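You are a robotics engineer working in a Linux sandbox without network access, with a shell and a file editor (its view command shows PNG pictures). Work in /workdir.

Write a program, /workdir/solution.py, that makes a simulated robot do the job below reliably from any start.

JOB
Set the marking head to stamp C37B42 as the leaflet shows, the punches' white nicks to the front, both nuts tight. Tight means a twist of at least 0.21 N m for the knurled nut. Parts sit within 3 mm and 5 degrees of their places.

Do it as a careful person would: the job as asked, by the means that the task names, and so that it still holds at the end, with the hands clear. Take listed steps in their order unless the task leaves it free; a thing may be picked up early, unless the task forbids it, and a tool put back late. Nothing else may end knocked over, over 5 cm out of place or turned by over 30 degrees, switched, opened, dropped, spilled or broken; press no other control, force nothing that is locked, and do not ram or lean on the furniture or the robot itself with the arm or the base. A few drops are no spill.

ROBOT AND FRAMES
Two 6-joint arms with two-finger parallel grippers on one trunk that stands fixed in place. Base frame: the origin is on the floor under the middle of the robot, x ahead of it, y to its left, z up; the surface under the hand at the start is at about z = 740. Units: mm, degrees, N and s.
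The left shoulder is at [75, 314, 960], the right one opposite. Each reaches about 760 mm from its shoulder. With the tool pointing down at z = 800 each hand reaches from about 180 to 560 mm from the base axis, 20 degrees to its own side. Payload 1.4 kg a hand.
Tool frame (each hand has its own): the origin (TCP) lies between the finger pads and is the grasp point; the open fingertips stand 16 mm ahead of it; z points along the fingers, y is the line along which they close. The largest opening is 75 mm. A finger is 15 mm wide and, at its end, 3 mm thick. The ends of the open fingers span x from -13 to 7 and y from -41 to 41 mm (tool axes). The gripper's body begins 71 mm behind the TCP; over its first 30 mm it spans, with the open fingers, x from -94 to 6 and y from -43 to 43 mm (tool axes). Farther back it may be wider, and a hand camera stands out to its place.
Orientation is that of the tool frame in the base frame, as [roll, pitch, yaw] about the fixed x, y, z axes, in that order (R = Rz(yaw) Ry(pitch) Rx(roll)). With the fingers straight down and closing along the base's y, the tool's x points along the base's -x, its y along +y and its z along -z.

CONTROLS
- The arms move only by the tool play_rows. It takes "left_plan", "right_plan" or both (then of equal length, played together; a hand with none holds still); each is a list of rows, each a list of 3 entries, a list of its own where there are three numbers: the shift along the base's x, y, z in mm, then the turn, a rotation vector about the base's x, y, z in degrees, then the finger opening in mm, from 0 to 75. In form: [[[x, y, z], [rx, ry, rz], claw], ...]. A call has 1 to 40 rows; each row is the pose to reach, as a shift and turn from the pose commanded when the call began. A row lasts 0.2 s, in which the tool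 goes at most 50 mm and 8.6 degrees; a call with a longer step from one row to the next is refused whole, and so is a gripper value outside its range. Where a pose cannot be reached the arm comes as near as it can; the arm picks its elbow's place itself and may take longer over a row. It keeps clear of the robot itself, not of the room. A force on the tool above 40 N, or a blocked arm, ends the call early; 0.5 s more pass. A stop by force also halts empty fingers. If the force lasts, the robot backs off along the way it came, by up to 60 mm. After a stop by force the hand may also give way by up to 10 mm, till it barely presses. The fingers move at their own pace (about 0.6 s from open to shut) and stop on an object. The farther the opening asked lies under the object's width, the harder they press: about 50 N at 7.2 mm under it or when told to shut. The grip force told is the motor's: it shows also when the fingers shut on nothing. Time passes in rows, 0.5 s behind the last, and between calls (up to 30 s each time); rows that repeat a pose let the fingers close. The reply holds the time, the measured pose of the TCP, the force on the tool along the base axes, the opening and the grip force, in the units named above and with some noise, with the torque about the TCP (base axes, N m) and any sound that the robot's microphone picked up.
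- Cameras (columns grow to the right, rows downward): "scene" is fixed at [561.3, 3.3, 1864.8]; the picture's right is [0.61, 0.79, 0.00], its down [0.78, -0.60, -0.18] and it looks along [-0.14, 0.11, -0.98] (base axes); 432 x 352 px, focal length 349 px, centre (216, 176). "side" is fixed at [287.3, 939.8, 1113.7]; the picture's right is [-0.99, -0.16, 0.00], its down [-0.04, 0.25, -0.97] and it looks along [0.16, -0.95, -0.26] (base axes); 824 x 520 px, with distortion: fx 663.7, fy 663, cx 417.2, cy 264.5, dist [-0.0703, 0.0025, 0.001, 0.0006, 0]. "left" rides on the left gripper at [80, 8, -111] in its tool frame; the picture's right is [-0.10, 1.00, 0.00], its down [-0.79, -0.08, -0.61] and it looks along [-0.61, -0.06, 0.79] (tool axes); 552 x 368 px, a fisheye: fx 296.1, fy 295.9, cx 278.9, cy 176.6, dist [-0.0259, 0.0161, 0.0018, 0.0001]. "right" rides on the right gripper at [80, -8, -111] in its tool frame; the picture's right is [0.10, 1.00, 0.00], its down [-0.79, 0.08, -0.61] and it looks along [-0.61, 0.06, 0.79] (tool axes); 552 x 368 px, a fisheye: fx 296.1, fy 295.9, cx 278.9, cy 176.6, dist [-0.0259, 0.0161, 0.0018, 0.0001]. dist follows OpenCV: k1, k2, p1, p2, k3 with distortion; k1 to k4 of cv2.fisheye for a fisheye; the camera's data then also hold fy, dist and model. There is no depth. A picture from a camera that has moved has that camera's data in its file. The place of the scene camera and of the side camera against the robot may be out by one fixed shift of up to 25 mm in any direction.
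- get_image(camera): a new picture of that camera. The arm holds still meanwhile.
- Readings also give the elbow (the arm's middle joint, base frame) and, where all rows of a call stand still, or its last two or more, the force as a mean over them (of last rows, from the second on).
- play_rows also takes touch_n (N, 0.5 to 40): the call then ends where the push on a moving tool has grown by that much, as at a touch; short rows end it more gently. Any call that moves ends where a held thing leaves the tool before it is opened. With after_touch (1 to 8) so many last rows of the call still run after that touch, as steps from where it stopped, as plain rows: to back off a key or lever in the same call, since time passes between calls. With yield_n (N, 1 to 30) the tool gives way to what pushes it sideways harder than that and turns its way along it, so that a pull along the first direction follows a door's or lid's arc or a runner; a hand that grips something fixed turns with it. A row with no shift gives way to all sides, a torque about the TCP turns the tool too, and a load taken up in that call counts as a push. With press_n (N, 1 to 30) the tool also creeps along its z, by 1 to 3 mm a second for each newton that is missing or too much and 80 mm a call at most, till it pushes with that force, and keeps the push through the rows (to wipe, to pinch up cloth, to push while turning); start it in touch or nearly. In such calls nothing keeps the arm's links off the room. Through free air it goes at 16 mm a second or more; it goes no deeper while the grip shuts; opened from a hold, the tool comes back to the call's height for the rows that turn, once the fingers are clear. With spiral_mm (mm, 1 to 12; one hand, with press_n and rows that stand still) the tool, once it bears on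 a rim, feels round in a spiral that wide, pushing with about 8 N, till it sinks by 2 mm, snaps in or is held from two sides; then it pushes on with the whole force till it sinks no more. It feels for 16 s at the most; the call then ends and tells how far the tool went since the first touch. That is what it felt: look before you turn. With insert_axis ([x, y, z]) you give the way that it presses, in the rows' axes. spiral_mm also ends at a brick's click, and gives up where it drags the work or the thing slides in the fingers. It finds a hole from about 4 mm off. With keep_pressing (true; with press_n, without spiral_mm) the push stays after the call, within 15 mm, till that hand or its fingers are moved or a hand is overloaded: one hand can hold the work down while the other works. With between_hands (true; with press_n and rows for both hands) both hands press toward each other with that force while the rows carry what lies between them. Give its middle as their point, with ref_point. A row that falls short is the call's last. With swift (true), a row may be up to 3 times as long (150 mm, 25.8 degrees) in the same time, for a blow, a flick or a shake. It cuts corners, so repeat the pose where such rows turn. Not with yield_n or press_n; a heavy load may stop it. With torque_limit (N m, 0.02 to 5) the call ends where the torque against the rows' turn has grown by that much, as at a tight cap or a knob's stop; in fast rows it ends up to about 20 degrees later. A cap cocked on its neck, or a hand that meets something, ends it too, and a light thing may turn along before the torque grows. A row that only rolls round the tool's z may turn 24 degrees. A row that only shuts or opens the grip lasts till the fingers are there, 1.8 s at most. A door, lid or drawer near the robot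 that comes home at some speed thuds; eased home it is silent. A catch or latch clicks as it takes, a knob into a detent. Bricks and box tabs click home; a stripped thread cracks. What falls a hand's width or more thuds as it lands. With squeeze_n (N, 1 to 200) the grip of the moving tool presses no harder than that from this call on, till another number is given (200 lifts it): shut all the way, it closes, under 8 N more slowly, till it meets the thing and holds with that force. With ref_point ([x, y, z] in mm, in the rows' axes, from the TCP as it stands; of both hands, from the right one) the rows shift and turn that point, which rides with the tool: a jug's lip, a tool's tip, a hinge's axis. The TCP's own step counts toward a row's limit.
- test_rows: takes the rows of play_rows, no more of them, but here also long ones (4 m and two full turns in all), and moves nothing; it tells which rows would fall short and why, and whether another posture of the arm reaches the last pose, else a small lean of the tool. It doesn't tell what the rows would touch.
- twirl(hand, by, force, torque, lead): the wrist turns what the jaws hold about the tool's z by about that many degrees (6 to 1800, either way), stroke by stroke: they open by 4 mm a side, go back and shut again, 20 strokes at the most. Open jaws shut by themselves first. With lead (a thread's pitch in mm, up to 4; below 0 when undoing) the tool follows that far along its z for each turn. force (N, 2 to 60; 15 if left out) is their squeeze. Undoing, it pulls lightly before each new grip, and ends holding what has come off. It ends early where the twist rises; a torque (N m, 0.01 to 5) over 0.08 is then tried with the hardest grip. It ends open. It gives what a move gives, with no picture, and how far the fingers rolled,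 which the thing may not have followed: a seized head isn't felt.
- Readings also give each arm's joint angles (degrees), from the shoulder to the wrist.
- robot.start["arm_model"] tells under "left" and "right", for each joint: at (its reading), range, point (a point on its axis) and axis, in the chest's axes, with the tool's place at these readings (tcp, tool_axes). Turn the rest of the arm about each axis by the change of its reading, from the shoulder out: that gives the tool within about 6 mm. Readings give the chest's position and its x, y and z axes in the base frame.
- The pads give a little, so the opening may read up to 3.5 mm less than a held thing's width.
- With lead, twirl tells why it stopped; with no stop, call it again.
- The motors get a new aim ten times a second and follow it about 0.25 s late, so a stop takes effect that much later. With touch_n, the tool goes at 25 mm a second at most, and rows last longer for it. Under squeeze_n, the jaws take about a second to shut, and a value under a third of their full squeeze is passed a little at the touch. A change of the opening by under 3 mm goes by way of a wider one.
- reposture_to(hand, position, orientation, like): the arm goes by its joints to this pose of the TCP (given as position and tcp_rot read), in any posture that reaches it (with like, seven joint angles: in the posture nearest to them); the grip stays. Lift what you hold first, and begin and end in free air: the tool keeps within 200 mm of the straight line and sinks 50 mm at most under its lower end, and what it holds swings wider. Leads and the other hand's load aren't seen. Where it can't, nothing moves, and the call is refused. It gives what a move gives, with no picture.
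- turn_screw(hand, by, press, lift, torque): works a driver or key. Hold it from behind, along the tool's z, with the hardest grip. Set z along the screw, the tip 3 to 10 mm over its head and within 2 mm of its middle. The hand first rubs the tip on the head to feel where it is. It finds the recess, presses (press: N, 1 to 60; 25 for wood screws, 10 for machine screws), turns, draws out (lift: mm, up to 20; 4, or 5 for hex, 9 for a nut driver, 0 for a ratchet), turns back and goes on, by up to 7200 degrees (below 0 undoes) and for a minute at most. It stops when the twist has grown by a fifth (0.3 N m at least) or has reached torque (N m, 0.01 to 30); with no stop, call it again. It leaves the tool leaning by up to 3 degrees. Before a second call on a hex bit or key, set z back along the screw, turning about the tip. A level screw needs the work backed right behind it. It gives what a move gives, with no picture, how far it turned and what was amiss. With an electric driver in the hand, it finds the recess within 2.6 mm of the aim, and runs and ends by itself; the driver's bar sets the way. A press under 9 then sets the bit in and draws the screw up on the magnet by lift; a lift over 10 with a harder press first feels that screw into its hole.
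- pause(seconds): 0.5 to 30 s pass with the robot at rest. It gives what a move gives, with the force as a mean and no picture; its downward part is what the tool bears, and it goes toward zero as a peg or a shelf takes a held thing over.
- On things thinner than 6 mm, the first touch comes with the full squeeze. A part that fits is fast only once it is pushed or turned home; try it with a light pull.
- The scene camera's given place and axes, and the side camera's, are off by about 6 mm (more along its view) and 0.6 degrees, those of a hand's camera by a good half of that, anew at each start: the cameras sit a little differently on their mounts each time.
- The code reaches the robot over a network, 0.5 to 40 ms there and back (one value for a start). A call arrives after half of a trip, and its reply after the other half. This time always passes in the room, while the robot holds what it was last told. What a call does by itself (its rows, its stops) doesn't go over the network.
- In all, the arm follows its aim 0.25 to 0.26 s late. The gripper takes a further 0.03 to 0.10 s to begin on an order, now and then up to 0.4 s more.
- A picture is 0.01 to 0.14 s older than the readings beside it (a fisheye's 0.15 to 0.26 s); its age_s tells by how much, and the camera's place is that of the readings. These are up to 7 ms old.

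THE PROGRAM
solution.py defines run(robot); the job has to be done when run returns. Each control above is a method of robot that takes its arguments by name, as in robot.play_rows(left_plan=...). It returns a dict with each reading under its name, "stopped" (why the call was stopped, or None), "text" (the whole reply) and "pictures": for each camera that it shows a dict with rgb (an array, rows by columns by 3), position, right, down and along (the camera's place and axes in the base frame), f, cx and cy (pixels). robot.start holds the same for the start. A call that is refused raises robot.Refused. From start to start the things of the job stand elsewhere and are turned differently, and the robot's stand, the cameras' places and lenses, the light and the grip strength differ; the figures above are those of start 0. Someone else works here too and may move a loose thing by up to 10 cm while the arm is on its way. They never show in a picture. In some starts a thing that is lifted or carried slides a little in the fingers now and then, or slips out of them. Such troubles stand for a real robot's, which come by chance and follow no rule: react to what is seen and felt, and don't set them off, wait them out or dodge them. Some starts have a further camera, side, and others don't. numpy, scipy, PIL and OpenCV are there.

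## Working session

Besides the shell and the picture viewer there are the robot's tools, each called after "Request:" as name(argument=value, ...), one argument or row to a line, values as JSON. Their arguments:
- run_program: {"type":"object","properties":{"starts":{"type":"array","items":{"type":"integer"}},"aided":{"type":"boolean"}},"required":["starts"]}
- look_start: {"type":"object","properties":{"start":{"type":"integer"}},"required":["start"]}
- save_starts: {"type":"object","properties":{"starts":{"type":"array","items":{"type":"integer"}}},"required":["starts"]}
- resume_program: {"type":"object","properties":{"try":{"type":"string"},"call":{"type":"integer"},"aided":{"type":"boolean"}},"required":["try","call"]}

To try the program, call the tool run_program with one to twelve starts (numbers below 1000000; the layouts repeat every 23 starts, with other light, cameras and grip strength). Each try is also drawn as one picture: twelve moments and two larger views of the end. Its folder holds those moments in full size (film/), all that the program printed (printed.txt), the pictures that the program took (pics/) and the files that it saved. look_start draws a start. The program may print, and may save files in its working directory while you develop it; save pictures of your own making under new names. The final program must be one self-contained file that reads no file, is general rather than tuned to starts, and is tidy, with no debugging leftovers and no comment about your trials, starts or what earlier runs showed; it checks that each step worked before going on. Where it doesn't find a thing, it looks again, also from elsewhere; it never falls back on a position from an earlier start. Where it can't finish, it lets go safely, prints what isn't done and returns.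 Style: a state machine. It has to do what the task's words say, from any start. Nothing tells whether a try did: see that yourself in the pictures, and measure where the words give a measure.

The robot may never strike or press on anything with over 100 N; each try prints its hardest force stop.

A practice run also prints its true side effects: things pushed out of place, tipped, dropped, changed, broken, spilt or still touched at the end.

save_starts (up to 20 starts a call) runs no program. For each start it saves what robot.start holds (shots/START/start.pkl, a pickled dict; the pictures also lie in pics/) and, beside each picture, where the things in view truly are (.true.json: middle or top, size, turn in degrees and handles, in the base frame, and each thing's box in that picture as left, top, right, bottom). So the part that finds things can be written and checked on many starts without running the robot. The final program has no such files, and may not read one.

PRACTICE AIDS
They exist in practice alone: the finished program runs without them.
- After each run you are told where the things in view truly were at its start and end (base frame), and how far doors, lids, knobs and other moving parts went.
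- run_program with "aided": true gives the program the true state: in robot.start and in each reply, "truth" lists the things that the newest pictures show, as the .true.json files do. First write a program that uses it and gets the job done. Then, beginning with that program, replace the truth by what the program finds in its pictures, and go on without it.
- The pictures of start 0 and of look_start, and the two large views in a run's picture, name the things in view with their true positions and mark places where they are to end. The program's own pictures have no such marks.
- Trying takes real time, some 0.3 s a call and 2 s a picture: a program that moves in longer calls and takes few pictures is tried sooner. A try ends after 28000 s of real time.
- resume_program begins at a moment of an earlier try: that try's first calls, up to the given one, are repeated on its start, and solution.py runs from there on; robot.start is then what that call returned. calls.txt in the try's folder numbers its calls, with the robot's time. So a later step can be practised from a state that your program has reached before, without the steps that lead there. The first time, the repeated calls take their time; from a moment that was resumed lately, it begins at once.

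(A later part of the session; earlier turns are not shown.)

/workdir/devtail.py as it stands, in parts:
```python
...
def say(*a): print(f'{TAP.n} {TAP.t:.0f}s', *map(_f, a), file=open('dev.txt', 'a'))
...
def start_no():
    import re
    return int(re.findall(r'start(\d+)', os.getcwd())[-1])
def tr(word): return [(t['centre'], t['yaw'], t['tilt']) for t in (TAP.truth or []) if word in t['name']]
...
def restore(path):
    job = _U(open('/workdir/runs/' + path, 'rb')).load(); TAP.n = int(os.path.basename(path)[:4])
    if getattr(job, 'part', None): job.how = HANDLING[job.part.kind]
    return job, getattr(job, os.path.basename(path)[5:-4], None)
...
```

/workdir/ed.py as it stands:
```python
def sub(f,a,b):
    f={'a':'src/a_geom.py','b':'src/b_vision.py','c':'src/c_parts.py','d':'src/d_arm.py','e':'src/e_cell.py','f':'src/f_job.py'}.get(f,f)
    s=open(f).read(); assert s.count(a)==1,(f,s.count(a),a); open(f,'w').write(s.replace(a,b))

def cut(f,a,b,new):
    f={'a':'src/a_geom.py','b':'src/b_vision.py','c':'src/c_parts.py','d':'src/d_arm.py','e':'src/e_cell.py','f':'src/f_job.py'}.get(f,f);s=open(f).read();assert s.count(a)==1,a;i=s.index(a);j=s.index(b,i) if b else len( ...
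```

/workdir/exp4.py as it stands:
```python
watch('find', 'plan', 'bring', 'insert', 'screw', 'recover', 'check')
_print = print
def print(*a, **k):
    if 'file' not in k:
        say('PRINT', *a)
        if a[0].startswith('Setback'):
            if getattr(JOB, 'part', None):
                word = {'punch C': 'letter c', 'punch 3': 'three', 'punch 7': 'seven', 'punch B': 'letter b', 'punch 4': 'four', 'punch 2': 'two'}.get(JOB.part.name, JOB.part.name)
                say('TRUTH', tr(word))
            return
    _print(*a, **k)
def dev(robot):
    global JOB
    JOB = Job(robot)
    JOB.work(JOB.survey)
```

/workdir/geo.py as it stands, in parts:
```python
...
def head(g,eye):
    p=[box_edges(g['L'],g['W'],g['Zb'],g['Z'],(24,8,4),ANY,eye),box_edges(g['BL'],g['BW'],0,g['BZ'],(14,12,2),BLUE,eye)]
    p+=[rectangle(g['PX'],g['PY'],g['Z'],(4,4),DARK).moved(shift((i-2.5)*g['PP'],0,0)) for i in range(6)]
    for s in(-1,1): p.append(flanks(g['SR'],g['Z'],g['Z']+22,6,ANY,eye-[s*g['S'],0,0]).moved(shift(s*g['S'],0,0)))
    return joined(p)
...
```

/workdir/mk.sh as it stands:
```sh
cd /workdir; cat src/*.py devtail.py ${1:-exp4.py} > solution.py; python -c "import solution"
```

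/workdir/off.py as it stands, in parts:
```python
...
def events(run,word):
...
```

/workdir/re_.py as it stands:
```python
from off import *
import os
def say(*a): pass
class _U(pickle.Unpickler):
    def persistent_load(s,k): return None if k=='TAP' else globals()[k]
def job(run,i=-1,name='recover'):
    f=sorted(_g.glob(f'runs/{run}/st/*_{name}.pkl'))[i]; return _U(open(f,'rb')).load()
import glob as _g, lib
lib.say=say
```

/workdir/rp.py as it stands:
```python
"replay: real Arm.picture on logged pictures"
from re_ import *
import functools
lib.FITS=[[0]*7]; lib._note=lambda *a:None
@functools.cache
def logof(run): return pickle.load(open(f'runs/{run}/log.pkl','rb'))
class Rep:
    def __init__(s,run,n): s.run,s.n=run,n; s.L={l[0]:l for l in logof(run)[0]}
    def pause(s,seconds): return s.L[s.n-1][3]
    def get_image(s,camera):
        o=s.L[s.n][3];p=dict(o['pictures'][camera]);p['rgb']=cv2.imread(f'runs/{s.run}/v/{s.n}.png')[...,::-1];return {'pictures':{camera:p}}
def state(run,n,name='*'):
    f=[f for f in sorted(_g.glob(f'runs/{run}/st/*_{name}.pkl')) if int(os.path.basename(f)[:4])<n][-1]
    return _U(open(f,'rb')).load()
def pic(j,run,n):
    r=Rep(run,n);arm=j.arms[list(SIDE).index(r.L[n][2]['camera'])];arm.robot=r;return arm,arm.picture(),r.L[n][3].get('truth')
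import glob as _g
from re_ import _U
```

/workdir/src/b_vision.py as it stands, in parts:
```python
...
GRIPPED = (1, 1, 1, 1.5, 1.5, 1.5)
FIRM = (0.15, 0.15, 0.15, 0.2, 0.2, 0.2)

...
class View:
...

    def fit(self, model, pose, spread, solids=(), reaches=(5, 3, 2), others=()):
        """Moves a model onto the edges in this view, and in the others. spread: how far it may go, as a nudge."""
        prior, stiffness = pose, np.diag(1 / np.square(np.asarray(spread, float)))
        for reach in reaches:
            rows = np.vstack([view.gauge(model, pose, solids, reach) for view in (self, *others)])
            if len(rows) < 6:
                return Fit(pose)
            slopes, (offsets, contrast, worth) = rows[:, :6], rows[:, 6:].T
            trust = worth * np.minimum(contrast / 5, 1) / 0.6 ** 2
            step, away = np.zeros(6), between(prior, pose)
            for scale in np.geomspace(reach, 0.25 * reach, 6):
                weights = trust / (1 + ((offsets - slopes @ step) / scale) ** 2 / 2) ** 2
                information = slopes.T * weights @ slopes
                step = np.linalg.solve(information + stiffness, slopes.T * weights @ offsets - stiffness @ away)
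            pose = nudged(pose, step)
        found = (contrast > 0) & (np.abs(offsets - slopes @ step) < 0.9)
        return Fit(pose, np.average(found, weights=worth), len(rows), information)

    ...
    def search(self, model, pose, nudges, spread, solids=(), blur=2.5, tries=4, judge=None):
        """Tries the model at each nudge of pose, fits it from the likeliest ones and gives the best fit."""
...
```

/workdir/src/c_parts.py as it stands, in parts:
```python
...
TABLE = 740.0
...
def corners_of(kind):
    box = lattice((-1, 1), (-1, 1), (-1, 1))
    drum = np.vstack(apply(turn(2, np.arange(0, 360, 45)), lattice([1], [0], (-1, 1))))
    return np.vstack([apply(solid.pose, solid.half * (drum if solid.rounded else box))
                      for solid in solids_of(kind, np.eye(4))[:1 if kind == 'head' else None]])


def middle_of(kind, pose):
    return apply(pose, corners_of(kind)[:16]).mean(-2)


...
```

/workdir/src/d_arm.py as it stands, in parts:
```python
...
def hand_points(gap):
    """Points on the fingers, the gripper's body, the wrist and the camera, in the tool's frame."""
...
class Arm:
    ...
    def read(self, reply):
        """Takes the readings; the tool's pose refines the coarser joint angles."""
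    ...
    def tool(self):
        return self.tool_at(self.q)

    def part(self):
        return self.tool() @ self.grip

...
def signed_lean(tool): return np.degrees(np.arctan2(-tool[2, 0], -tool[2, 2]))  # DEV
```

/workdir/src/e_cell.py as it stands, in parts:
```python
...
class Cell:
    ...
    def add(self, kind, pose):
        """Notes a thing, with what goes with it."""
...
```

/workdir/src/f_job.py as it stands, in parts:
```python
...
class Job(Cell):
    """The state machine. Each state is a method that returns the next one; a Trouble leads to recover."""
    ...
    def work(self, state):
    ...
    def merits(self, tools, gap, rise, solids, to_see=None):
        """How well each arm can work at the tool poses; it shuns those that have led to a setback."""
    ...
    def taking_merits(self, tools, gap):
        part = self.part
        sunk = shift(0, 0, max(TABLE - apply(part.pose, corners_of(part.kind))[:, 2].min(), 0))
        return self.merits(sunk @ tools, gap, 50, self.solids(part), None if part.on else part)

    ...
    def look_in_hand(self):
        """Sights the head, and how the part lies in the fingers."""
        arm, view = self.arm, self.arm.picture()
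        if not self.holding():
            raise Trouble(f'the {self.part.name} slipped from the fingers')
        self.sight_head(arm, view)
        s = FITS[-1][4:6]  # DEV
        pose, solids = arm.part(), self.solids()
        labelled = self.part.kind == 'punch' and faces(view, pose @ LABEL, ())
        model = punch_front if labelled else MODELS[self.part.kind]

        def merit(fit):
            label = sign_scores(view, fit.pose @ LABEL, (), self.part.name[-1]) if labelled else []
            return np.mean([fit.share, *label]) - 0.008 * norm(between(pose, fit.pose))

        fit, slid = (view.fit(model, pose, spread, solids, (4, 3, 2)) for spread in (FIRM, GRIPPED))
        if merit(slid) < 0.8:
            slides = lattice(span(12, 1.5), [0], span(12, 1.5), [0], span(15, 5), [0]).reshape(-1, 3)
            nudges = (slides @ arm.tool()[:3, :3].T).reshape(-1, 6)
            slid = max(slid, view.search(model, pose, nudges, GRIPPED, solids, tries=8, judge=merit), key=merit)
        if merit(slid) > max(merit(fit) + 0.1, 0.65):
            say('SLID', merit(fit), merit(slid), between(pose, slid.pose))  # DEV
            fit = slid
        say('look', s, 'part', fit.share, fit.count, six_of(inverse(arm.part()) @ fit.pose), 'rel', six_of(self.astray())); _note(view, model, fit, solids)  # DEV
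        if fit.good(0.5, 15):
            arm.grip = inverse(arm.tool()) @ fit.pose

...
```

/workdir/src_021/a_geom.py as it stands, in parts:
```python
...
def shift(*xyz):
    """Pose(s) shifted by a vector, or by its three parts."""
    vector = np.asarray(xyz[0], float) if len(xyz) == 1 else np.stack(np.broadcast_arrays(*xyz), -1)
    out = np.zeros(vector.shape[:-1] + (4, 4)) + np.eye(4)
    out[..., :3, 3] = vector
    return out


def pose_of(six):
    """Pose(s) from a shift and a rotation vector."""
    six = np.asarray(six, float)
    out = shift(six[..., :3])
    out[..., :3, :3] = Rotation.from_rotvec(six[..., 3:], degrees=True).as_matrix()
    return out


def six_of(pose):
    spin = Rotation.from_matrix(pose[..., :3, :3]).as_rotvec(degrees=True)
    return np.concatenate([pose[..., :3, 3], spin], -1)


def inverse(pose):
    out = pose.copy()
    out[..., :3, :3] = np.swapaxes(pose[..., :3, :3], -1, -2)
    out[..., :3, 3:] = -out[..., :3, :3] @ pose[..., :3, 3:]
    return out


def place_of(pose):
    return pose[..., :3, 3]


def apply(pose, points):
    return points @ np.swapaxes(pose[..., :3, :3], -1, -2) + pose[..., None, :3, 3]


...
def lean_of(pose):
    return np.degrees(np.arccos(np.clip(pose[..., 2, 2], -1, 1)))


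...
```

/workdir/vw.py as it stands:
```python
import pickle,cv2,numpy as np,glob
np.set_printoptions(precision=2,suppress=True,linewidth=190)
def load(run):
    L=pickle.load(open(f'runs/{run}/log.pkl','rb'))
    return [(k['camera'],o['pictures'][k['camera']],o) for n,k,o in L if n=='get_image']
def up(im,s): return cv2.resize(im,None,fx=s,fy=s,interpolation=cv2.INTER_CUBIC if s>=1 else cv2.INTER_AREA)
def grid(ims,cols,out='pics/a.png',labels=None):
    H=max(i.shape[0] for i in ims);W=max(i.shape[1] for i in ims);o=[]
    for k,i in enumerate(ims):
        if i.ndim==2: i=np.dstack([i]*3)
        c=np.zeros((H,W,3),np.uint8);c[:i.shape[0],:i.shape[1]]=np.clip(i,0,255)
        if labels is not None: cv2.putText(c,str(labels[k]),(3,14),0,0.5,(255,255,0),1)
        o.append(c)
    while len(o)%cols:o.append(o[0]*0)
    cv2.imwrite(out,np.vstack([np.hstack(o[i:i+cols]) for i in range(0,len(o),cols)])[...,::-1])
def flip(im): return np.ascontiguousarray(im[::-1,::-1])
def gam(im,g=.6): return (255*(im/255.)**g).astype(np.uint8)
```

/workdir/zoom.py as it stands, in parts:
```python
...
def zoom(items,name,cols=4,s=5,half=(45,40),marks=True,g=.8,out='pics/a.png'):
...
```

```bash
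cd /workdir && cut -c1-200 runs/022_start17/dev.txt
```

```text
58 93s flips 3 0.79 1.1 0.79
58 93s make_out punch C 3 1.1 213 0.81 [470.9 249.8 765.6] 68.4 -117.7
58 93s plan punch C left detour lean -8.4 from top 60.0 merit 1.2 [453.2 259.0 757.7] 16 16
62 106s locate block 18 0.93 149 [-3.2 1.1 -0.1 0.32 0.61 -0.41]
67 114s locate block 5 0.98 137 [0.37 -0.34 0.03 0.24 0.33 0.02]
68 115s take [0.98 137] [450.5 259.8 758.3] error [-0.85 -0.66 -0.42 0.05 0.11 -0.08] gap 15.5
73 131s CRASH   File "solution.py", line 1527, in work
    state = state()
  File "solution.py", line 1704, in put_aside
    self.look_in_hand()
    ~~~~~~~~~~~~~~~~~^^
  File "solution.py", line 1752, in look_in_hand
    say('look', s, 'part', fit.share, fit.count, six_of(inverse(arm.part()) @ fit.pose), 'rel', six_of(self.astray())); _note(view, model, fit, solids)  # DEV
                                                                                                       ~~~~~~~~~~~^^
  File "solution.py", line 1722, in astray
    return inverse(self.head.pose @ self.goal) @ self.arm.part()
                   ~~~~~~~~~~~~~~~^~~~~~~~~~~
ValueError: matmul: Input operand 1 does not have enough dimensions (has 0, gufunc core with signature (n?,k),(k,m?)->(n?,m?) requires 1)

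73 131s PRINT CRASH
73 131s real 67 cpu 11 pics 6
```

```bash
cd /workdir && sed -i "s/'rel', six_of(self.astray()))/'rel', six_of(self.astray()) if self.goal is not None else '')/" src/f_job.py && cat > exp6.py <<'E'
exec(open('/workdir/exp4.py').read())
def dev(robot):
    global JOB
    path, count = [l.split() for l in open('/workdir/resume.txt') if f'start{start_no()}/' in l][-1]
    JOB, state = restore(path)
    JOB.head.seen = True
    for t in JOB.things:
        if t.seat is not None: t.on = JOB.head
    JOB.steps = JOB.steps[:int(count)]
    JOB.work(state)
E
cat >> exp4.py <<'E'
def truth_of_part(j):
    return tr({'punch C': 'letter c', 'punch 3': 'three', 'punch 7': 'seven', 'punch B': 'letter b', 'punch 4': 'four', 'punch 2': 'two'}.get(j.part.name, j.part.name))
_let_go = Job.let_go
def let_go(self, opening):
    if self.goal is None: say('TRUTH before', truth_of_part(self), 'mine', middle_of(self.part.kind, self.arm.part()), lean_of(self.arm.part()))
    _let_go(self, opening)
    if self.goal is None: say('TRUTH after', truth_of_part(self))
Job.let_go = let_go
E
printf "021_start17/st/0045_recover.pkl 2\n021_start18/st/0045_recover.pkl 2\n021_start33/st/0131_recover.pkl 2\n" > resume.txt; sh mk.sh exp6.py
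```

```text
(no output)
```

Request:
resume_program(
  try="021_start17",
  call=45,
  aided=true,
)

```text
start 17: the program ran to its end; ended at 638 s after 277 calls; force stops 1, the hardest at 40 N; side effects: none; picture: runs/023_start17/film.png
truly, at the start (base frame, mm): letter c punch middle [455.0, 245.0, 770.0], turned -119.0 degrees; figure three punch middle [520.0, 255.0, 770.0], turned -119.0 degrees; figure seven punch middle [514.0, 350.0, 770.0], turned -119.0 degrees; letter b punch middle [474.0, 280.0, 770.0], turned -119.0 degrees; figure four punch middle [500.0, 220.0, 770.0], turned -119.0 degrees; figure two punch middle [539.0, 290.0, 770.0], turned -119.0 degrees; stripper plate middle [587.0, -186.0, 758.0], turned -83.0 degrees; buffer sleeve middle [654.0, -38.0, 748.0], turned -122.0 degrees; buffer sleeve middle [570.0, -338.0, 748.0], turned 3.0 degrees; knurled nut middle [491.0, -302.0, 747.0], turned -98.0 degrees; knurled nut middle [420.0, -259.0, 747.0], turned 51.0 degrees; figure eight punch middle [494.0, 315.0, 770.0], turned -119.0 degrees; letter h punch middle [435.0, 211.0, 770.0], turned -119.0 degrees; type block middle [497.0, 267.0, 750.0], turned -119.0 degrees; figure one punch middle [559.0, 324.0, 770.0], turned -119.0 degrees; figure five punch middle [480.0, 185.0, 770.0], turned -119.0 degrees
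truly, at the end (base frame, mm): letter c punch middle [505.0, -49.0, 808.0], turned -90.0 degrees; figure three punch middle [505.0, -29.0, 808.0], turned -90.0 degrees; figure seven punch middle [514.0, 350.0, 770.0], turned -119.0 degrees; letter b punch middle [474.0, 280.0, 770.0], turned -119.0 degrees; figure four punch middle [500.0, 220.0, 770.0], turned -119.0 degrees; figure two punch middle [539.0, 290.0, 770.0], turned -119.0 degrees; stripper plate middle [587.0, -186.0, 758.0], turned -83.0 degrees; buffer sleeve middle [654.0, -38.0, 748.0], turned -122.0 degrees; buffer sleeve middle [570.0, -338.0, 748.0], turned 3.0 degrees; knurled nut middle [491.0, -302.0, 747.0], turned -98.0 degrees; knurled nut middle [420.0, -259.0, 747.0], turned 51.0 degrees; letter h punch middle [435.0, 211.0, 770.0], turned -119.0 degrees; figure eight punch middle [494.0, 315.0, 770.0], turned -119.0 degrees; type block middle [497.0, 267.0, 750.0], turned -119.0 degrees; figure five punch middle [480.0, 185.0, 770.0], turned -119.0 degrees; figure one punch middle [559.0, 324.0, 770.0], turned -119.0 degrees
The head is set to C37B42, and both nuts are tight.
```

Request:
resume_program(
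  try="021_start18",
  call=45,
  aided=true,
)

```text
start 18: the program ran to its end; ended at 289 s after 112 calls; force stops 0; side effects: none; picture: runs/024_start18/film.png
truly, at the start (base frame, mm): letter c punch middle [515.0, 340.0, 770.0], turned -124.0 degrees; figure three punch middle [580.0, 344.0, 770.0], turned -124.0 degrees; figure seven punch middle [582.0, 439.0, 770.0], turned -124.0 degrees; letter b punch middle [537.0, 373.0, 770.0], turned -124.0 degrees; figure four punch middle [558.0, 310.0, 770.0], turned -124.0 degrees; figure two punch middle [603.0, 377.0, 770.0], turned -124.0 degrees; stripper plate middle [634.0, -139.0, 758.0], turned -72.0 degrees; buffer sleeve middle [503.0, -61.0, 748.0], turned 139.0 degrees; buffer sleeve middle [442.0, -41.0, 748.0], turned 30.0 degrees; knurled nut middle [457.0, -155.0, 747.0], turned 160.0 degrees; knurled nut middle [538.0, -253.0, 747.0], turned -96.0 degrees; letter h punch middle [493.0, 306.0, 770.0], turned -124.0 degrees; figure eight punch middle [560.0, 406.0, 770.0], turned -124.0 degrees; type block middle [559.0, 358.0, 750.0], turned -124.0 degrees; figure five punch middle [536.0, 277.0, 770.0], turned -124.0 degrees
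truly, at the end (base frame, mm): letter c punch middle [505.0, 51.0, 808.0], turned -90.0 degrees; figure three punch middle [505.0, 71.0, 808.0], turned -90.0 degrees; figure seven punch middle [582.0, 439.0, 770.0], turned -124.0 degrees; letter b punch middle [537.0, 373.0, 770.0], turned -124.0 degrees; figure four punch middle [558.0, 310.0, 770.0], turned -124.0 degrees; figure two punch middle [603.0, 377.0, 770.0], turned -124.0 degrees; stripper plate middle [634.0, -139.0, 758.0], turned -72.0 degrees; buffer sleeve middle [503.0, -61.0, 748.0], turned 139.0 degrees; buffer sleeve middle [442.0, -41.0, 748.0], turned 30.0 degrees; knurled nut middle [457.0, -155.0, 747.0], turned 160.0 degrees; knurled nut middle [538.0, -253.0, 747.0], turned -96.0 degrees; letter h punch middle [493.0, 306.0, 770.0], turned -124.0 degrees; figure five punch middle [536.0, 277.0, 770.0], turned -124.0 degrees; figure eight punch middle [560.0, 406.0, 770.0], turned -124.0 degrees; type block middle [559.0, 358.0, 750.0], turned -124.0 degrees
The head is set to C37B42, and both nuts are tight.
```

Request:
resume_program(
  try="021_start33",
  call=131,
  aided=true,
)

```text
start 33: the program ran to its end; ended at 492 s after 112 calls; force stops 0; side effects: none; picture: runs/025_start33/film.png
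truly, at the start (base frame, mm): letter c punch middle [501.0, 128.0, 770.0], turned -67.0 degrees; figure three punch middle [533.0, 185.0, 770.0], turned -67.0 degrees; figure seven punch middle [455.0, 239.0, 770.0], turned -67.0 degrees; letter b punch middle [485.0, 165.0, 770.0], turned -67.0 degrees; figure four punch middle [549.0, 149.0, 770.0], turned -67.0 degrees; figure two punch middle [518.0, 222.0, 770.0], turned -67.0 degrees; stripper plate middle [611.0, -332.0, 758.0], turned -119.0 degrees; buffer sleeve middle [370.0, -62.0, 748.0], turned 73.0 degrees; buffer sleeve middle [324.0, -165.0, 748.0], turned -82.0 degrees; knurled nut middle [375.0, -280.0, 747.0], turned -76.0 degrees; knurled nut middle [438.0, -473.0, 747.0], turned -155.0 degrees; figure one punch middle [503.0, 259.0, 770.0], turned -67.0 degrees; figure eight punch middle [470.0, 202.0, 770.0], turned -67.0 degrees; plate rest middle [611.0, -332.0, 747.0], turned -119.0 degrees; type block middle [509.0, 175.0, 750.0], turned -67.0 degrees; letter h punch middle [516.0, 92.0, 770.0], turned -67.0 degrees
truly, at the end (base frame, mm): letter c punch middle [505.0, -149.0, 808.0], turned -90.0 degrees; figure three punch middle [505.0, -129.0, 808.0], turned -90.0 degrees; figure seven punch middle [505.0, -110.0, 808.0], turned -90.0 degrees; letter b punch middle [505.0, -90.0, 808.0], turned -90.0 degrees; figure four punch middle [505.0, -71.0, 808.0], turned -90.0 degrees; figure two punch middle [518.0, 222.0, 770.0], turned -67.0 degrees; stripper plate middle [611.0, -332.0, 758.0], turned -119.0 degrees; buffer sleeve middle [370.0, -62.0, 748.0], turned 73.0 degrees; buffer sleeve middle [324.0, -165.0, 748.0], turned -82.0 degrees; knurled nut middle [375.0, -280.0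, 747.0], turned -76.0 degrees; knurled nut middle [438.0, -473.0, 747.0], turned -155.0 degrees; figure eight punch middle [470.0, 202.0, 770.0], turned -67.0 degrees; figure one punch middle [502.0, 259.0, 770.0], turned -67.0 degrees; type block middle [509.0, 175.0, 750.0], turned -67.0 degrees
The head is set to C37B42, and both nuts are tight.
```

```bash
cd /workdir && for d in runs/02[345]_*; do echo == $d; grep -v "locate\|flips" $d/dev.txt | cut -c1-170 | head -32; done
```

```text
== runs/023_start17
58 93s make_out punch C 3 1.1 213 0.76 [470.9 249.8 765.7] 68.2 -117.9
58 93s plan punch C left detour lean -8.2 from top 60.0 merit 1.2 [453.3 259.2 757.8] 16 16
69 116s take [0.98 137] [450.8 259.3 758.5] error [-0.24 -1.4 1.0 0.02 0.25 0.12] gap 15.3
74 132s look [0.87 133] part 0.88 26 [0.07 0.02 0.16 -0.05 0.01 0.02] rel 
74 132s aside [358.9 0.62 739.3] tilt 3.3 yaw -120.0 tool lean 57.0
77 144s TRUTH before [[[351.0 -7.0 762.0] -121.0 2]] mine [364.2 -3.0 761.4] 2.2
79 148s TRUTH after [[[350.0 -7.0 762.0] -121.0 0]]
92 173s make_out punch C 3 1.1 243 0.89 [362.8 -1.4 759.8] 0.48 -119.7
92 173s plan punch C right direct lean 24.0 0 merit 0.84 0.94 [362.8 -1.4 738.3] -30 0
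105 197s take [0.84 60] [360.5 0.43 735.8] error [0.29 -0.39 -0.58 0.11 -0.14 0.55] gap 15.3
110 206s SLID 0.57 0.76 [8.4 0.23 -4.0 0.27 4.7 0.08]
110 206s look [1.0 223] part 0.73 30 [-0.08 8.4 -4.0 -4.7 0.37 0.1] rel [-0.07 2.6 47.0 -0.1 -0.18 0.21]
115 213s look [0.99 225] part 0.61 31 [0.09 -0.04 -0.07 0.07 0.04 0.03] rel [-0.5 -1.6 27.0 -0.27 0.02 -0]
116 217s feel 0 [0.48 -1.5 14.6 -0.71 -0.25 0.01] depth 5.4
117 219s in 3.5
120 222s look [0.99 223] part 0.56 32 [0.03 -0.04 -0.05 0.04 0.01 0.01] rel [-0.93 -0.79 27.4 -0.26 -0.36 0.1]
121 226s feel 0 [-0.11 -3.5 15.0 -0.75 -0.25 0.2] depth 5.0
122 228s in 4.1
127 235s look [0.99 223] part 0.62 32 [0.04 -0.03 -0.05 0.04 0 0.01] rel [1.1 0.97 27.0 -0.07 -0.05 -0.1]
128 239s feel 0 [1.4 -2.6 16.9 -0.72 -0.12 0.11] depth 3.1
129 241s in 3.5
134 248s look [1 223] part 0.66 32 [0.02 -0 0 -0 -0.02 0.01] rel [-0.09 0.09 28.4 -0.18 0.01 -0]
135 252s feel 0 [1.9 -2.2 14.5 -0.72 -0.29 0.07] depth 5.5
136 254s in 3.7
139 258s look [0.99 223] part 0.59 32 [0.03 0 0.01 -0 -0.01 0.01] rel [0.58 0.33 29.3 -0.09 0.07 0.03]
140 262s feel 0 [0.6 -2.9 14.4 -0.69 -0.25 0.12] depth 5.6
141 264s in 3.8
145 269s look [0.99 223] part 0.69 32 [0.01 0 0 0 -0.03 0.01] rel [1.0 0.76 26.0 -0.25 -0.15 -0.02]
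146 272s feel 0 [2.3 -3.8 14.7 -0.76 -0.41 0.01] depth 5.3
147 275s in 3.4
151 280s stands punch C [0.28]
155 284s stands punch C [0.19]
== runs/024_start18
58 93s make_out punch C 3 1.1 225 0.85 [521.4 336.8 768.5] 67.7 -123.5
58 93s plan punch C left detour lean -2.7 from top 65.0 merit 0.36 [504.8 347.8 760.3] 16 16
74 121s take [0.99 135] [504.3 348.7 760.0] error [-0.09 0.71 -0.57 -0.14 -0.06 -0.08] gap 15.4
79 138s SLID 0.52 0.78 [7.9 -0.14 -2.9 -0.06 -10.4 -0.3]
79 138s look [0.83 141] part 0.87 30 [0.13 8.1 -2.2 10.4 0.02 -0.15] rel 
79 138s aside [359.8 0.11 739.9] tilt 0.56 yaw -120.2 tool lean 54.0
82 150s TRUTH before [[[364.0 -7.0 763.0] -119.0 8]] mine [364.8 -5.3 765.3] 1.3
84 154s TRUTH after [[[362.0 -6.0 762.0] -119.0 0]]
97 180s make_out punch C 3 1.0 253 0.81 [360.1 -3.0 760.6] 0.83 -118.5
97 180s plan punch C left direct lean 18.0 0 merit 0.97 0.91 [360.1 -3.0 739.1] -29 0
113 210s take [0.77 60] [359.3 -2.7 738.9] error [-0.42 -0.62 -0.41 0.07 0.01 0.06] gap 15.4
118 220s SLID 0.82 0.97 [1.7 -0.2 1.6 -0.28 -1.2 0.06]
118 220s look [0.97 224] part 1.0 32 [0.21 1.7 1.6 1.2 -0.28 0.05] rel [1.3 -0.63 46.8 0.08 -0.19 0.32]
123 227s look [0.99 219] part 0.88 32 [0 -0.01 0 0.03 0 -0] rel [-0.27 -0.09 29.0 -0.09 -0.14 -0.18]
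124 231s feel 0 [0.28 0.36 16.9 0.11 -0.27 0.29] depth 3.1
125 233s in -0.46
129 238s stands punch C [0.94]
129 238s plan punch 3 left direct lean 21.0 0 merit 0.92 0.95 [580.5 346.9 747.2] -34 0
140 256s take [0.99 116] [580.1 346.0 747.1] error [0.14 1.1 0.24 -0.17 -0.13 -0.08] gap 15.4
145 266s look [0.98 205] part 0.85 34 [-0.25 -0.03 -0.09 0.17 -0.04 -0.07] rel [-0.83 1.2 45.4 -0.15 0.23 0.04]
150 273s look [0.99 201] part 0.59 34 [-0.01 -0.12 -0.15 0.17 0 -0.01] rel [1.1 0.32 26.5 0.17 -0.1 0.04]
151 277s feel 0 [1.1 -0.29 16.1 -0.21 0.19 -0.02] depth 3.9
152 279s in 1.6
156 284s stands punch 3 [0.91]
157 289s PRINT The head is set to C37B42, and both nuts are tight.
157 289s real 210 cpu 23 pics 22
== runs/025_start33
145 277s make_out punch B 3 1.1 226 0.78 [485.8 164.1 770.9] 63.6 -69.0
145 277s plan punch B left detour lean -3.6 from top 60.0 merit 1.3 [467.8 157.3 761.3] 16 16
155 297s take [1.0 154] [471.7 157.1 760.4] error [-0.64 -0.36 -0.16 0.1 -0.03 0.01] gap 15.5
160 312s look [0.8 158] part 0.92 26 [0.03 0.05 0.04 -0.04 -0.01 0.01] rel 
160 312s aside [360.0 20.0 741.7] tilt 0.01 yaw -90.0 tool lean 60.0
163 322s TRUTH before [[[370.0 25.0 762.0] -89.0 1]] mine [363.4 19.8 763.1] 1.1
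165 326s TRUTH after [[[370.0 25.0 762.0] -89.0 0]]
178 352s make_out punch B 3 1.1 212 0.93 [365.6 19.0 760.1] 0.66 -90.3
183 369s make_out punch B 4 1.2 303 0.91 [365.7 20.0 761.9] 1.2 -88.9
183 369s plan punch B right direct lean 15.0 0 merit 0.91 0.95 [365.7 20.0 740.4] 1 0
193 394s take [0.83 81] [363.3 22.8 740.0] error [-0.7 1.3 -0.58 -0.27 -0.22 -0.66] gap 15.3
198 403s look [0.97 161] part 0.94 33 [-0.2 -0.1 -0.07 0.18 -0.14 -0.04] rel [0.56 1.4 44.1 -0.19 -0.2 -0.56]
201 406s look [0.97 160] part 0.88 33 [-0.07 -0.05 -0.03 0.09 -0.1 -0.06] rel [0.88 1.6 29.6 0.18 -0.08 -0.04]
202 410s feel 0 [0.59 -0.55 17.7 -0.2 -0.27 0.08] depth 2.3
203 416s feel 2 [1.3 -1.0 18.4 -0.1 -0.29 0.11] depth 1.6
205 417s look [0.98 158] part 0.95 20 [-0.07 -0.04 -0.02 0.04 -0.03 -0.04] rel [0.56 -1.4 18.4 -0.11 -0.33 0.17]
209 423s look [0.97 160] part 0.91 33 [0.07 -0.08 -0.08 0.07 0 -0.01] rel [-0.8 -0.56 28.5 -0.03 -0.22 0.1]
210 426s feel 0 [-0.68 0.52 17.6 0.17 0.02 0.02] depth 2.4
211 432s feel 3 [-0.12 0.39 12.4 -0.25 -0.21 -0.14] depth 7.6
212 434s in -0.12
216 439s stands punch B [0.82]
216 439s plan punch 4 left direct lean 39.0 0 merit 0.92 0.87 [545.6 142.3 748.6] 22 0
228 462s take [0.96 130] [544.9 142.5 748.6] error [-0.45 0.11 -0.71 0.05 -0.08 -0.19] gap 15.1
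233 472s look [0.98 133] part 0.97 32 [-0.05 0.01 -0.09 0.1 0.01 -0.01] rel [-2.0 0.88 38.5 -0.18 0.65 0.78]
236 475s look [1 143] part 1.0 32 [-0.01 0.02 -0.05 0.07 0.01 -0] rel [-0.48 0.32 29.5 -0.07 0.19 0.1]
237 479s feel 0 [0.42 -0.02 10.9 -0.18 -0.05 0.08] depth 9.1
238 481s in 2.9
242 486s stands punch 4 [0.94]
243 492s PRINT The head is set to C37B42, and both nuts are tight.
243 492s real 264 cpu 27 pics 22
```

```bash
cd /workdir && grep -v "locate\|flips" runs/023_start17/dev.txt | cut -c1-170 | sed -n '33,75p'; cat zoom.py
```

```text
159 291s stands punch C [0]
163 299s stands punch C [0.35]
163 299s PRINT Setback: the punch C is not in its place.
163 299s TRUTH [[[520.0 -50.0 816.0] -87.0 90]]
176 323s make_out punch C 3 0.97 253 0.7 [537.7 -36.3 814.8] 90.1 -85.2
176 323s plan punch C right detour lean 25.0 from top 115.0 merit -4.9 [516.3 -38.1 814.8] 16 16
188 352s take [0.99 219] [515.0 -38.3 814.2] error [1.5 0.13 0.88 0.11 0.28 0.03] gap 15.3
193 368s NOHEAD 0.89 21 2.4
193 368s look [0.89 21] part 0.83 29 [0.04 0.11 -0.1 -0.01 0.01 0] rel 
193 368s aside [376.5 -13.8 747.8] tilt 88.3 yaw 50.0 tool lean 27.0
196 378s TRUTH before [[[348.0 -13.0 752.0] 48.0 85]] mine [362.8 1.7 751.4] 88.4
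198 382s TRUTH after [[[349.0 -14.0 750.0] 48.0 90]]
212 415s make_out punch C 3 0.9 273 0.5 [361.7 -5.6 753.9] 83.7 49.8
212 415s plan punch C left detour lean 50.0 from top -40.0 merit 2.6 [378.1 -19.5 753.9] 16 16
220 438s PRINT Setback: the left arm stopped: stopped in row 3 (left hand): the force on the tool passed its limit at 40 N (the readings are from after the stop); the com
220 438s TRUTH [[[349.0 -14.0 750.0] 48.0 90]]
222 442s plan punch C left detour lean 50.0 from top -40.0 merit 2.1 [381.1 -21.4 750.9] 16 16
235 457s take [0.87 81] [383.0 -23.4 748.9] error [1.1 1.7 -0.22 -1.0 0.14 -1.1] gap 15.3
240 473s SLID 0.49 0.89 [2.0 2.3 8.7 7.4 -6.2 0.2]
240 473s look [0.94 94] part 1.0 9 [-0 3.0 8.7 9.6 -0.03 0.24] rel 
240 473s aside [359.8 -0.25 737.4] tilt 0.86 yaw -40.0 tool lean -39.0
243 484s TRUTH before [[[345.0 -10.0 762.0] -42.0 1]] mine [360.7 -1.7 760.6] 0.44
245 488s TRUTH after [[[345.0 -10.0 762.0] -42.0 0]]
259 518s make_out punch C 3 0.86 253 0.68 [359.7 -1.8 764.4] 3.5 -34.8
259 518s plan punch C right direct lean 24.0 0 merit 0.98 0.94 [359.7 -1.8 742.9] 55 0
272 542s take [0.81 60] [363.3 6.1 737.6] error [2.0 -0.4 -0.74 -0.18 0.02 -0.62] gap 15.3
278 553s look [0.99 220] part 1.0 34 [-0.1 0.02 0.06 -0 -0.05 -0.03] rel [0.36 5.0 44.5 -0.21 -1.2 -0.38]
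283 560s look [1 219] part 0.94 34 [-0.03 -0.01 0.03 -0.01 -0.01 -0.01] rel [-2.7 5.3 29.5 0.31 0.12 0]
284 564s feel 0 [-1.6 2.3 18.6 -0.19 0.12 -0.17] depth 1.4
285 570s feel 2 [-1.7 1.6 16.9 -0.18 -0.18 -0.11] depth 3.1
286 572s in 8.5
291 579s look [1 219] part 0.94 34 [0.02 -0.02 0.02 -0 -0 0.01] rel [-0.67 4.5 30.5 0.6 0.04 -0.27]
292 583s feel 0 [-0.52 2.0 15.8 -0.17 -0.13 -0.13] depth 4.2
293 585s in 2.5
297 590s stands punch C [0.94]
297 590s plan punch 3 left direct lean 33.0 0 merit 0.95 0.93 [526.6 264.3 745.4] -28 0
307 608s take [0.97 114] [526.1 268.6 745.3] error [-1 0.69 0.48 -0.11 -0.08 -0.08] gap 15.1
312 619s look [0.97 201] part 0.81 32 [-0.06 0.06 0.08 -0.04 -0.02 -0.02] rel [2.9 -2.6 41.4 0.01 0.22 -0.21]
315 622s look [0.99 198] part 0.97 32 [-0.03 0.01 0.01 -0.01 0.02 -0.01] rel [0.05 0.89 29.4 0.15 0.01 -0.02]
316 626s feel 0 [-0.08 -0.25 11.9 -0.3 0.25 -0.1] depth 8.1
317 628s in -0.51
321 633s stands punch 3 [0.88]
322 638s PRINT The head is set to C37B42, and both nuts are tight.
from vw import *
def zoom(items,name,cols=4,s=5,half=(45,40),marks=True,g=.8,out='pics/a.png'):
    ims=[];cache={}
    for r,n in items:
        if r not in cache: cache[r]=pickle.load(open(f'runs/{r}/log.pkl','rb'))[1]
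        f=[f for f in cache[r] if f[0]==n and name in f[1]][-1]
        c=f[6].mean(0)
        for m in ([0,1] if marks==2 else [marks]):
            M=np.array([[-s,0,s*(c[0]+half[0])],[0,-s,s*(c[1]+half[1])]],float)
            im=gam(cv2.warpAffine(cv2.imread(f'runs/{r}/v/{n}.png')[...,::-1],M,(int(2*s*half[0]),int(2*s*half[1])),flags=cv2.INTER_CUBIC),g).copy()
            if m:
                for u in f[6]: cv2.circle(im,tuple(np.int32((M@np.r_[u,1])*16).tolist()),16,(255,0,255),-1,cv2.LINE_AA,4)
            ims.append(im)
    grid(ims,cols,out,labels=[f'{r[9:]}:{n}' for r,n in items for _ in range(2 if marks==2 else 1)])
```

```bash
cd /workdir && python -c "
from zoom import *
zoom([('023_start17',110),('023_start17',115),('020_start17',52),('023_start17',278),('024_start18',79),('024_start18',150)],'punch',cols=4,s=4,half=(48,42),marks=2)"
```

```text
(no output)
```

View /workdir/pics/a.png

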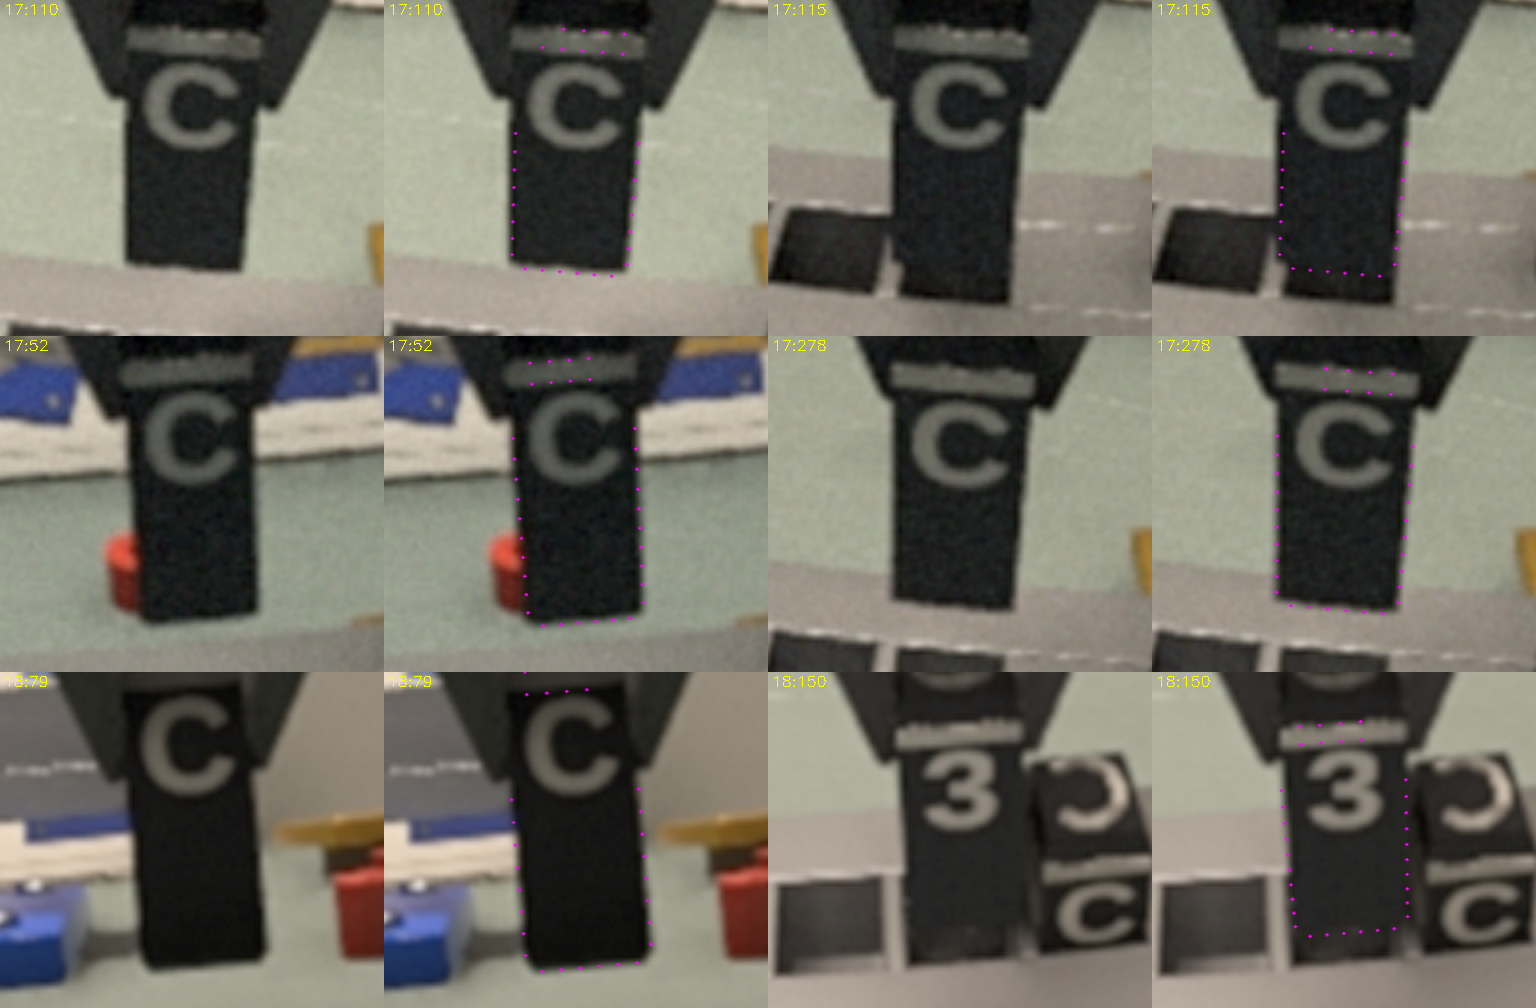

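```bash
cd /workdir && grep -n "^21[2-9]\|^22[0-9]" runs/023_start17/dev.txt | cut -c1-150; python - <<'E'
from rp import *
run='023_start17';L={l[0]:l for l in logof(run)[0]};j=state(run,220);a=j.arms[0]
for n in range(213,236):
    o=L[n][3]
    if 'left_position' not in o: continue
    a.read(o);P=apply(a.tool(),hand_points(32))
    print(n,L[n][1],len(L[n][2].get('left_plan',[])),place_of(a.tool()).round(1),round(signed_lean(a.tool()),1),a.q.round(),o['left_force'],o['left_wrist_torque'],'tip',P[:20,2].min().round(1),'cam',P[-63:,2].min().round(1))
print(L[220][3]['text'][-500:])
E
```

```text
53:212 415s flips 1 0.59 0.9 0.57
54:212 415s make_out punch C 3 0.9 273 0.5 [361.7 -5.6 753.9] 83.7 49.8
55:212 415s plan punch C left detour lean 50.0 from top -40.0 merit 2.6 [378.1 -19.5 753.9] 16 16
56:217 432s locate punch C 18 0.9 60 [3.0 -1.9 -2.9 -0.53 -0.85 -0.11]
57:220 438s PRINT Setback: the left arm stopped: stopped in row 3 (left hand): the force on the tool passed its limit at 40 N (the readings are from a
58:220 438s TRUTH [[[349.0 -14.0 750.0] 48.0 90]]
59:222 442s plan punch C left detour lean 50.0 from top -40.0 merit 2.1 [381.1 -21.4 750.9] 16 16
60:227 447s locate punch C 18 0.98 60 [1.8 -0.08 -0.62 1.1 1.5 0.06]
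213 play_rows 0 [ 221.3  383.7 1013.4] 2.3 [-21. -12. 107.  84.  90. -21.] [1.0, 0.4, 0.4] [-0.03, -0.01, -0.01] tip 996.5 cam 1111.2
214 play_rows 22 [348.4   8.6 800.3] 49.9 [ 49.  23. 139. -31.  96.   4.] [-3.1, 3.2, 3.0] [0.07, 0.05, -0.03] tip 785.1 cam 796.5
215 play_rows 7 [346.7   5.6 798.6] 49.9 [ 49.  24. 139. -31.  96.   4.] [0.5, 0.4, 0.1] [0.04, 0.06, -0.04] tip 783.3 cam 794.9
216 pause 0 [347.    6.  798.7] 49.9 [ 49.  24. 139. -31.  96.   4.] [0.8, 0.3, -0.9] [0.04, 0.01, 0.04] tip 783.5 cam 795.0
218 play_rows 9 [350.5   4.7 782.2] 50.0 [ 49.  28. 138. -35.  96.   4.] [-1.4, -0.4, 0.6] [0.01, 0.04, 0.0] tip 767.0 cam 778.2
219 play_rows 9 [351.    3.7 760.1] 50.1 [ 49.  33. 138. -40.  96.   4.] [-2.4, 3.2, 3.2] [0.04, -0.01, -0.04] tip 744.9 cam 755.9
220 play_rows 7 [351.7   3.2 756.8] 49.8 [ 49.  34. 138. -40.  96.   4.] [0.5, 1.6, 0.4] [-0.01, 0.04, -0.06] tip 741.6 cam 753.3
221 play_rows 3 [352.1   3.3 756.9] 49.8 [ 49.  34. 138. -40.  96.   4.] [-0.4, 0.6, 0.3] [0.0, 0.02, 0.0] tip 741.7 cam 753.3
222 play_rows 13 [351.9   3.4 790.7] 49.8 [ 49.  26. 137. -32.  96.   4.] [0.9, 0.0, -1.0] [0.02, 0.01, 0.01] tip 775.4 cam 787.2
223 play_rows 2 [352.    3.4 793.9] 49.8 [ 49.  25. 137. -31.  96.   4.] [3.5, -3.7, -3.5] [0.12, -0.03, 0.04] tip 778.6 cam 790.3
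224 reposture_to 0 [352.    3.7 793.7] 49.8 [ 49.  25. 137. -31.  96.   4.] [1.7, -1.5, -2.5] [0.04, -0.09, 0.02] tip 778.4 cam 790.2
225 play_rows 7 [352.8   3.9 795.9] 49.9 [ 49.  25. 137. -31.  95.   4.] [-2.1, 1.5, -1.3] [-0.12, -0.05, 0.03] tip 780.7 cam 792.3
226 pause 0 [352.4   3.6 795.8] 49.8 [ 49.  25. 137. -31.  95.   4.] [-0.2, 1.3, 0.4] [0.0, -0.03, 0.02] tip 780.6 cam 792.2
228 play_rows 8 [352.4   2.9 782.5] 50.2 [ 49.  28. 138. -35.  95.   4.] [-1.6, 2.3, 2.2] [-0.07, -0.04, -0.06] tip 767.3 cam 777.9
229 play_rows 9 [353.4   4.7 758.5] 50.2 [ 49.  34. 138. -41.  95.   4.] [0.3, 0.6, -1.4] [-0.03, -0.02, -0.05] tip 743.3 cam 754.0
230 pause 0 [353.4   4.7 758.5] 50.2 [ 49.  34. 138. -41.  95.   4.] [-0.3, -0.9, -1.4] [-0.02, 0.0, 0.01] tip 743.3 cam 754.0
232 play_rows 7 [352.7   1.4 756.7] 50.1 [ 49.  34. 138. -41.  94.   3.] [-1.1, 1.4, 0.7] [-0.01, -0.02, -0.02] tip 741.5 cam 752.4
233 pause 0 [352.8   1.5 756.8] 50.1 [ 49.  34. 138. -41.  94.   3.] [-0.2, 0.5, -0.9] [-0.04, -0.03, 0.0] tip 741.5 cam 752.5
235 play_rows 3 [352.7   1.3 756.8] 50.2 [ 49.  34. 138. -41.  94.   3.] [-0.4, 0.3, 0.2] [0.05, -0.01, -0.02] tip 741.6 cam 752.4
nger_gap: 75.0
right_finger_force: 0.1
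right_joint angles: [-19.9, -11.2, 0.0, 107.2, 83.6, 89.9, -20.0]
right_elbow: [30.9, -289.0, 1219.0]
left joints allow a turn about the tool's z of: [110.0, -110.0]
chest position: [0.1, -0.1, 960.0]
chest axes: [[1.0, 0.0, 0.0], [0.0, 1.0, 0.0], [0.0, 0.0, 1.0]]
stops so far: 1, the hardest at 40 N
stopped in row 3 (left hand): the force on the tool passed its limit at 40 N (the readings are from after the stop); the commanded pose is now the measured one
```

```bash
cd /workdir && python - <<'E'
from ed import *
sub('b','''reaches=(5, 3, 2), others=()):
        """Moves a model onto the edges in this view, and in the others. spread: how far it may go, as a nudge."""
        prior, stiffness = pose, np.diag(1 / np.square(np.asarray(spread, float)))
''','''reaches=(5, 3, 2), others=(), prior=None):
        """Moves a model onto the edges in this view and the others. spread: how far it may be from prior."""
        prior = pose if prior is None else prior
        stiffness = np.diag(1 / np.square(np.asarray(spread, float)))
''')
sub('b',"FIRM = (","SLID = (3, 3, 3, 4, 4, 4)\nFIRM = (")
sub('f','''            slid = max(slid, view.search(model, pose, nudges, GRIPPED, solids, tries=8, judge=merit), key=merit)
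''','''            found = view.search(model, pose, nudges, GRIPPED, solids, tries=8, judge=merit)
            slid = max(slid, view.fit(model, found.pose, SLID, solids, (3, 3, 2), prior=pose), key=merit)
''')
sub('f','''        sunk = shift(0, 0, max(TABLE - apply(part.pose, corners_of(part.kind))[:, 2].min(), 0))
        return self.merits(sunk @ tools,''','''        afloat = apply(part.pose, corners_of(part.kind))[:, 2].min() - TABLE
        tools = shift(0, 0, -afloat * (afloat < 6 and not part.on)) @ tools
        return self.merits(tools,''')
E
cat > hand_test.py <<'E'
from rp import *
import sys
rng=np.random.default_rng(0);R={}
for run in ['021_start16','021_start19','021_start20','021_start21','021_start26','021_start27','021_start28','021_start35'][int(sys.argv[1])::2]:
    done=set()
    for n,name,lean,l in events(run,'look'):
        f=[f for f in sorted(glob.glob(f'runs/{run}/st/*_bring.pkl')) if int(os.path.basename(f)[:4])<n][-1]
        if f in done: continue
        done.add(f)
        for k in range(2):
            j=state(run,n,'bring');a=j.arm;a.robot=Rep(run,n);g=a.grip.copy()
            d=rng.normal(size=3)*(3,3,4)*(k+.5);a.grip=shift(0,0,12)@pose_of([d[0],0,d[1],0,d[2],0])@shift(0,0,-12)@g;g0=a.grip;j.look_in_hand()
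            R.setdefault(j.part.kind,[]).append(np.r_[six_of(inverse(g)@g0)[1:4],six_of(inverse(g)@a.grip)[1:4]])
for k,v in R.items(): v=np.abs(v);print(k,len(v),'median',np.median(v,0),'90%',np.percentile(v,90,0),'max',v.max(0))
E
python hand_test.py 0 > /tmp/f0 2>&1 & python hand_test.py 1 > /tmp/f1 2>&1; wait; cut -c1-200 /tmp/f0 /tmp/f1
```

```text
punch 48 median [2.24 1.7  2.12 1.15 1.01 2.14] 90% [5.87 5.7  8.46 3.06 2.06 3.83] max [12.73  7.94 12.1   6.14  6.16  8.53]
sleeve 16 median [2.   1.9  1.94 0.5  0.48 0.5 ] 90% [6.25 6.67 7.97 1.35 1.13 1.35] max [10.31 14.43 11.76  1.57  1.58  1.96]
plate 8 median [2.15 1.87 2.03 0.11 0.6  0.99] 90% [5.07 3.66 4.85 1.19 0.86 1.45] max [5.32 4.93 6.99 1.24 0.9  2.22]
nut 16 median [2.01 1.75 1.58 1.39 0.8  0.47] 90% [5.73 5.82 4.29 2.4  1.71 1.65] max [8.59 9.29 7.85 3.03 2.11 1.81]
punch 48 median [1.98 1.82 2.12 1.22 0.92 1.93] 90% [5.85 5.14 8.46 3.86 2.75 4.6 ] max [12.87  7.83 12.1   6.45  3.99 12.1 ]
sleeve 16 median [1.87 2.18 1.94 0.85 0.54 0.71] 90% [6.9  5.75 7.97 1.74 1.66 4.8 ] max [10.1  15.11 11.76 10.1  15.11  9.08]
plate 8 median [1.34 2.59 2.03 0.51 0.31 0.91] 90% [4.1  4.02 4.85 1.48 1.07 1.3 ] max [5.32 5.04 6.99 2.89 1.85 1.36]
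nut 16 median [2.27 1.79 1.58 1.02 0.71 0.43] 90% [5.69 5.46 4.29 2.65 1.31 1.2 ] max [8.31 9.59 7.85 3.14 2.3  1.87]
```

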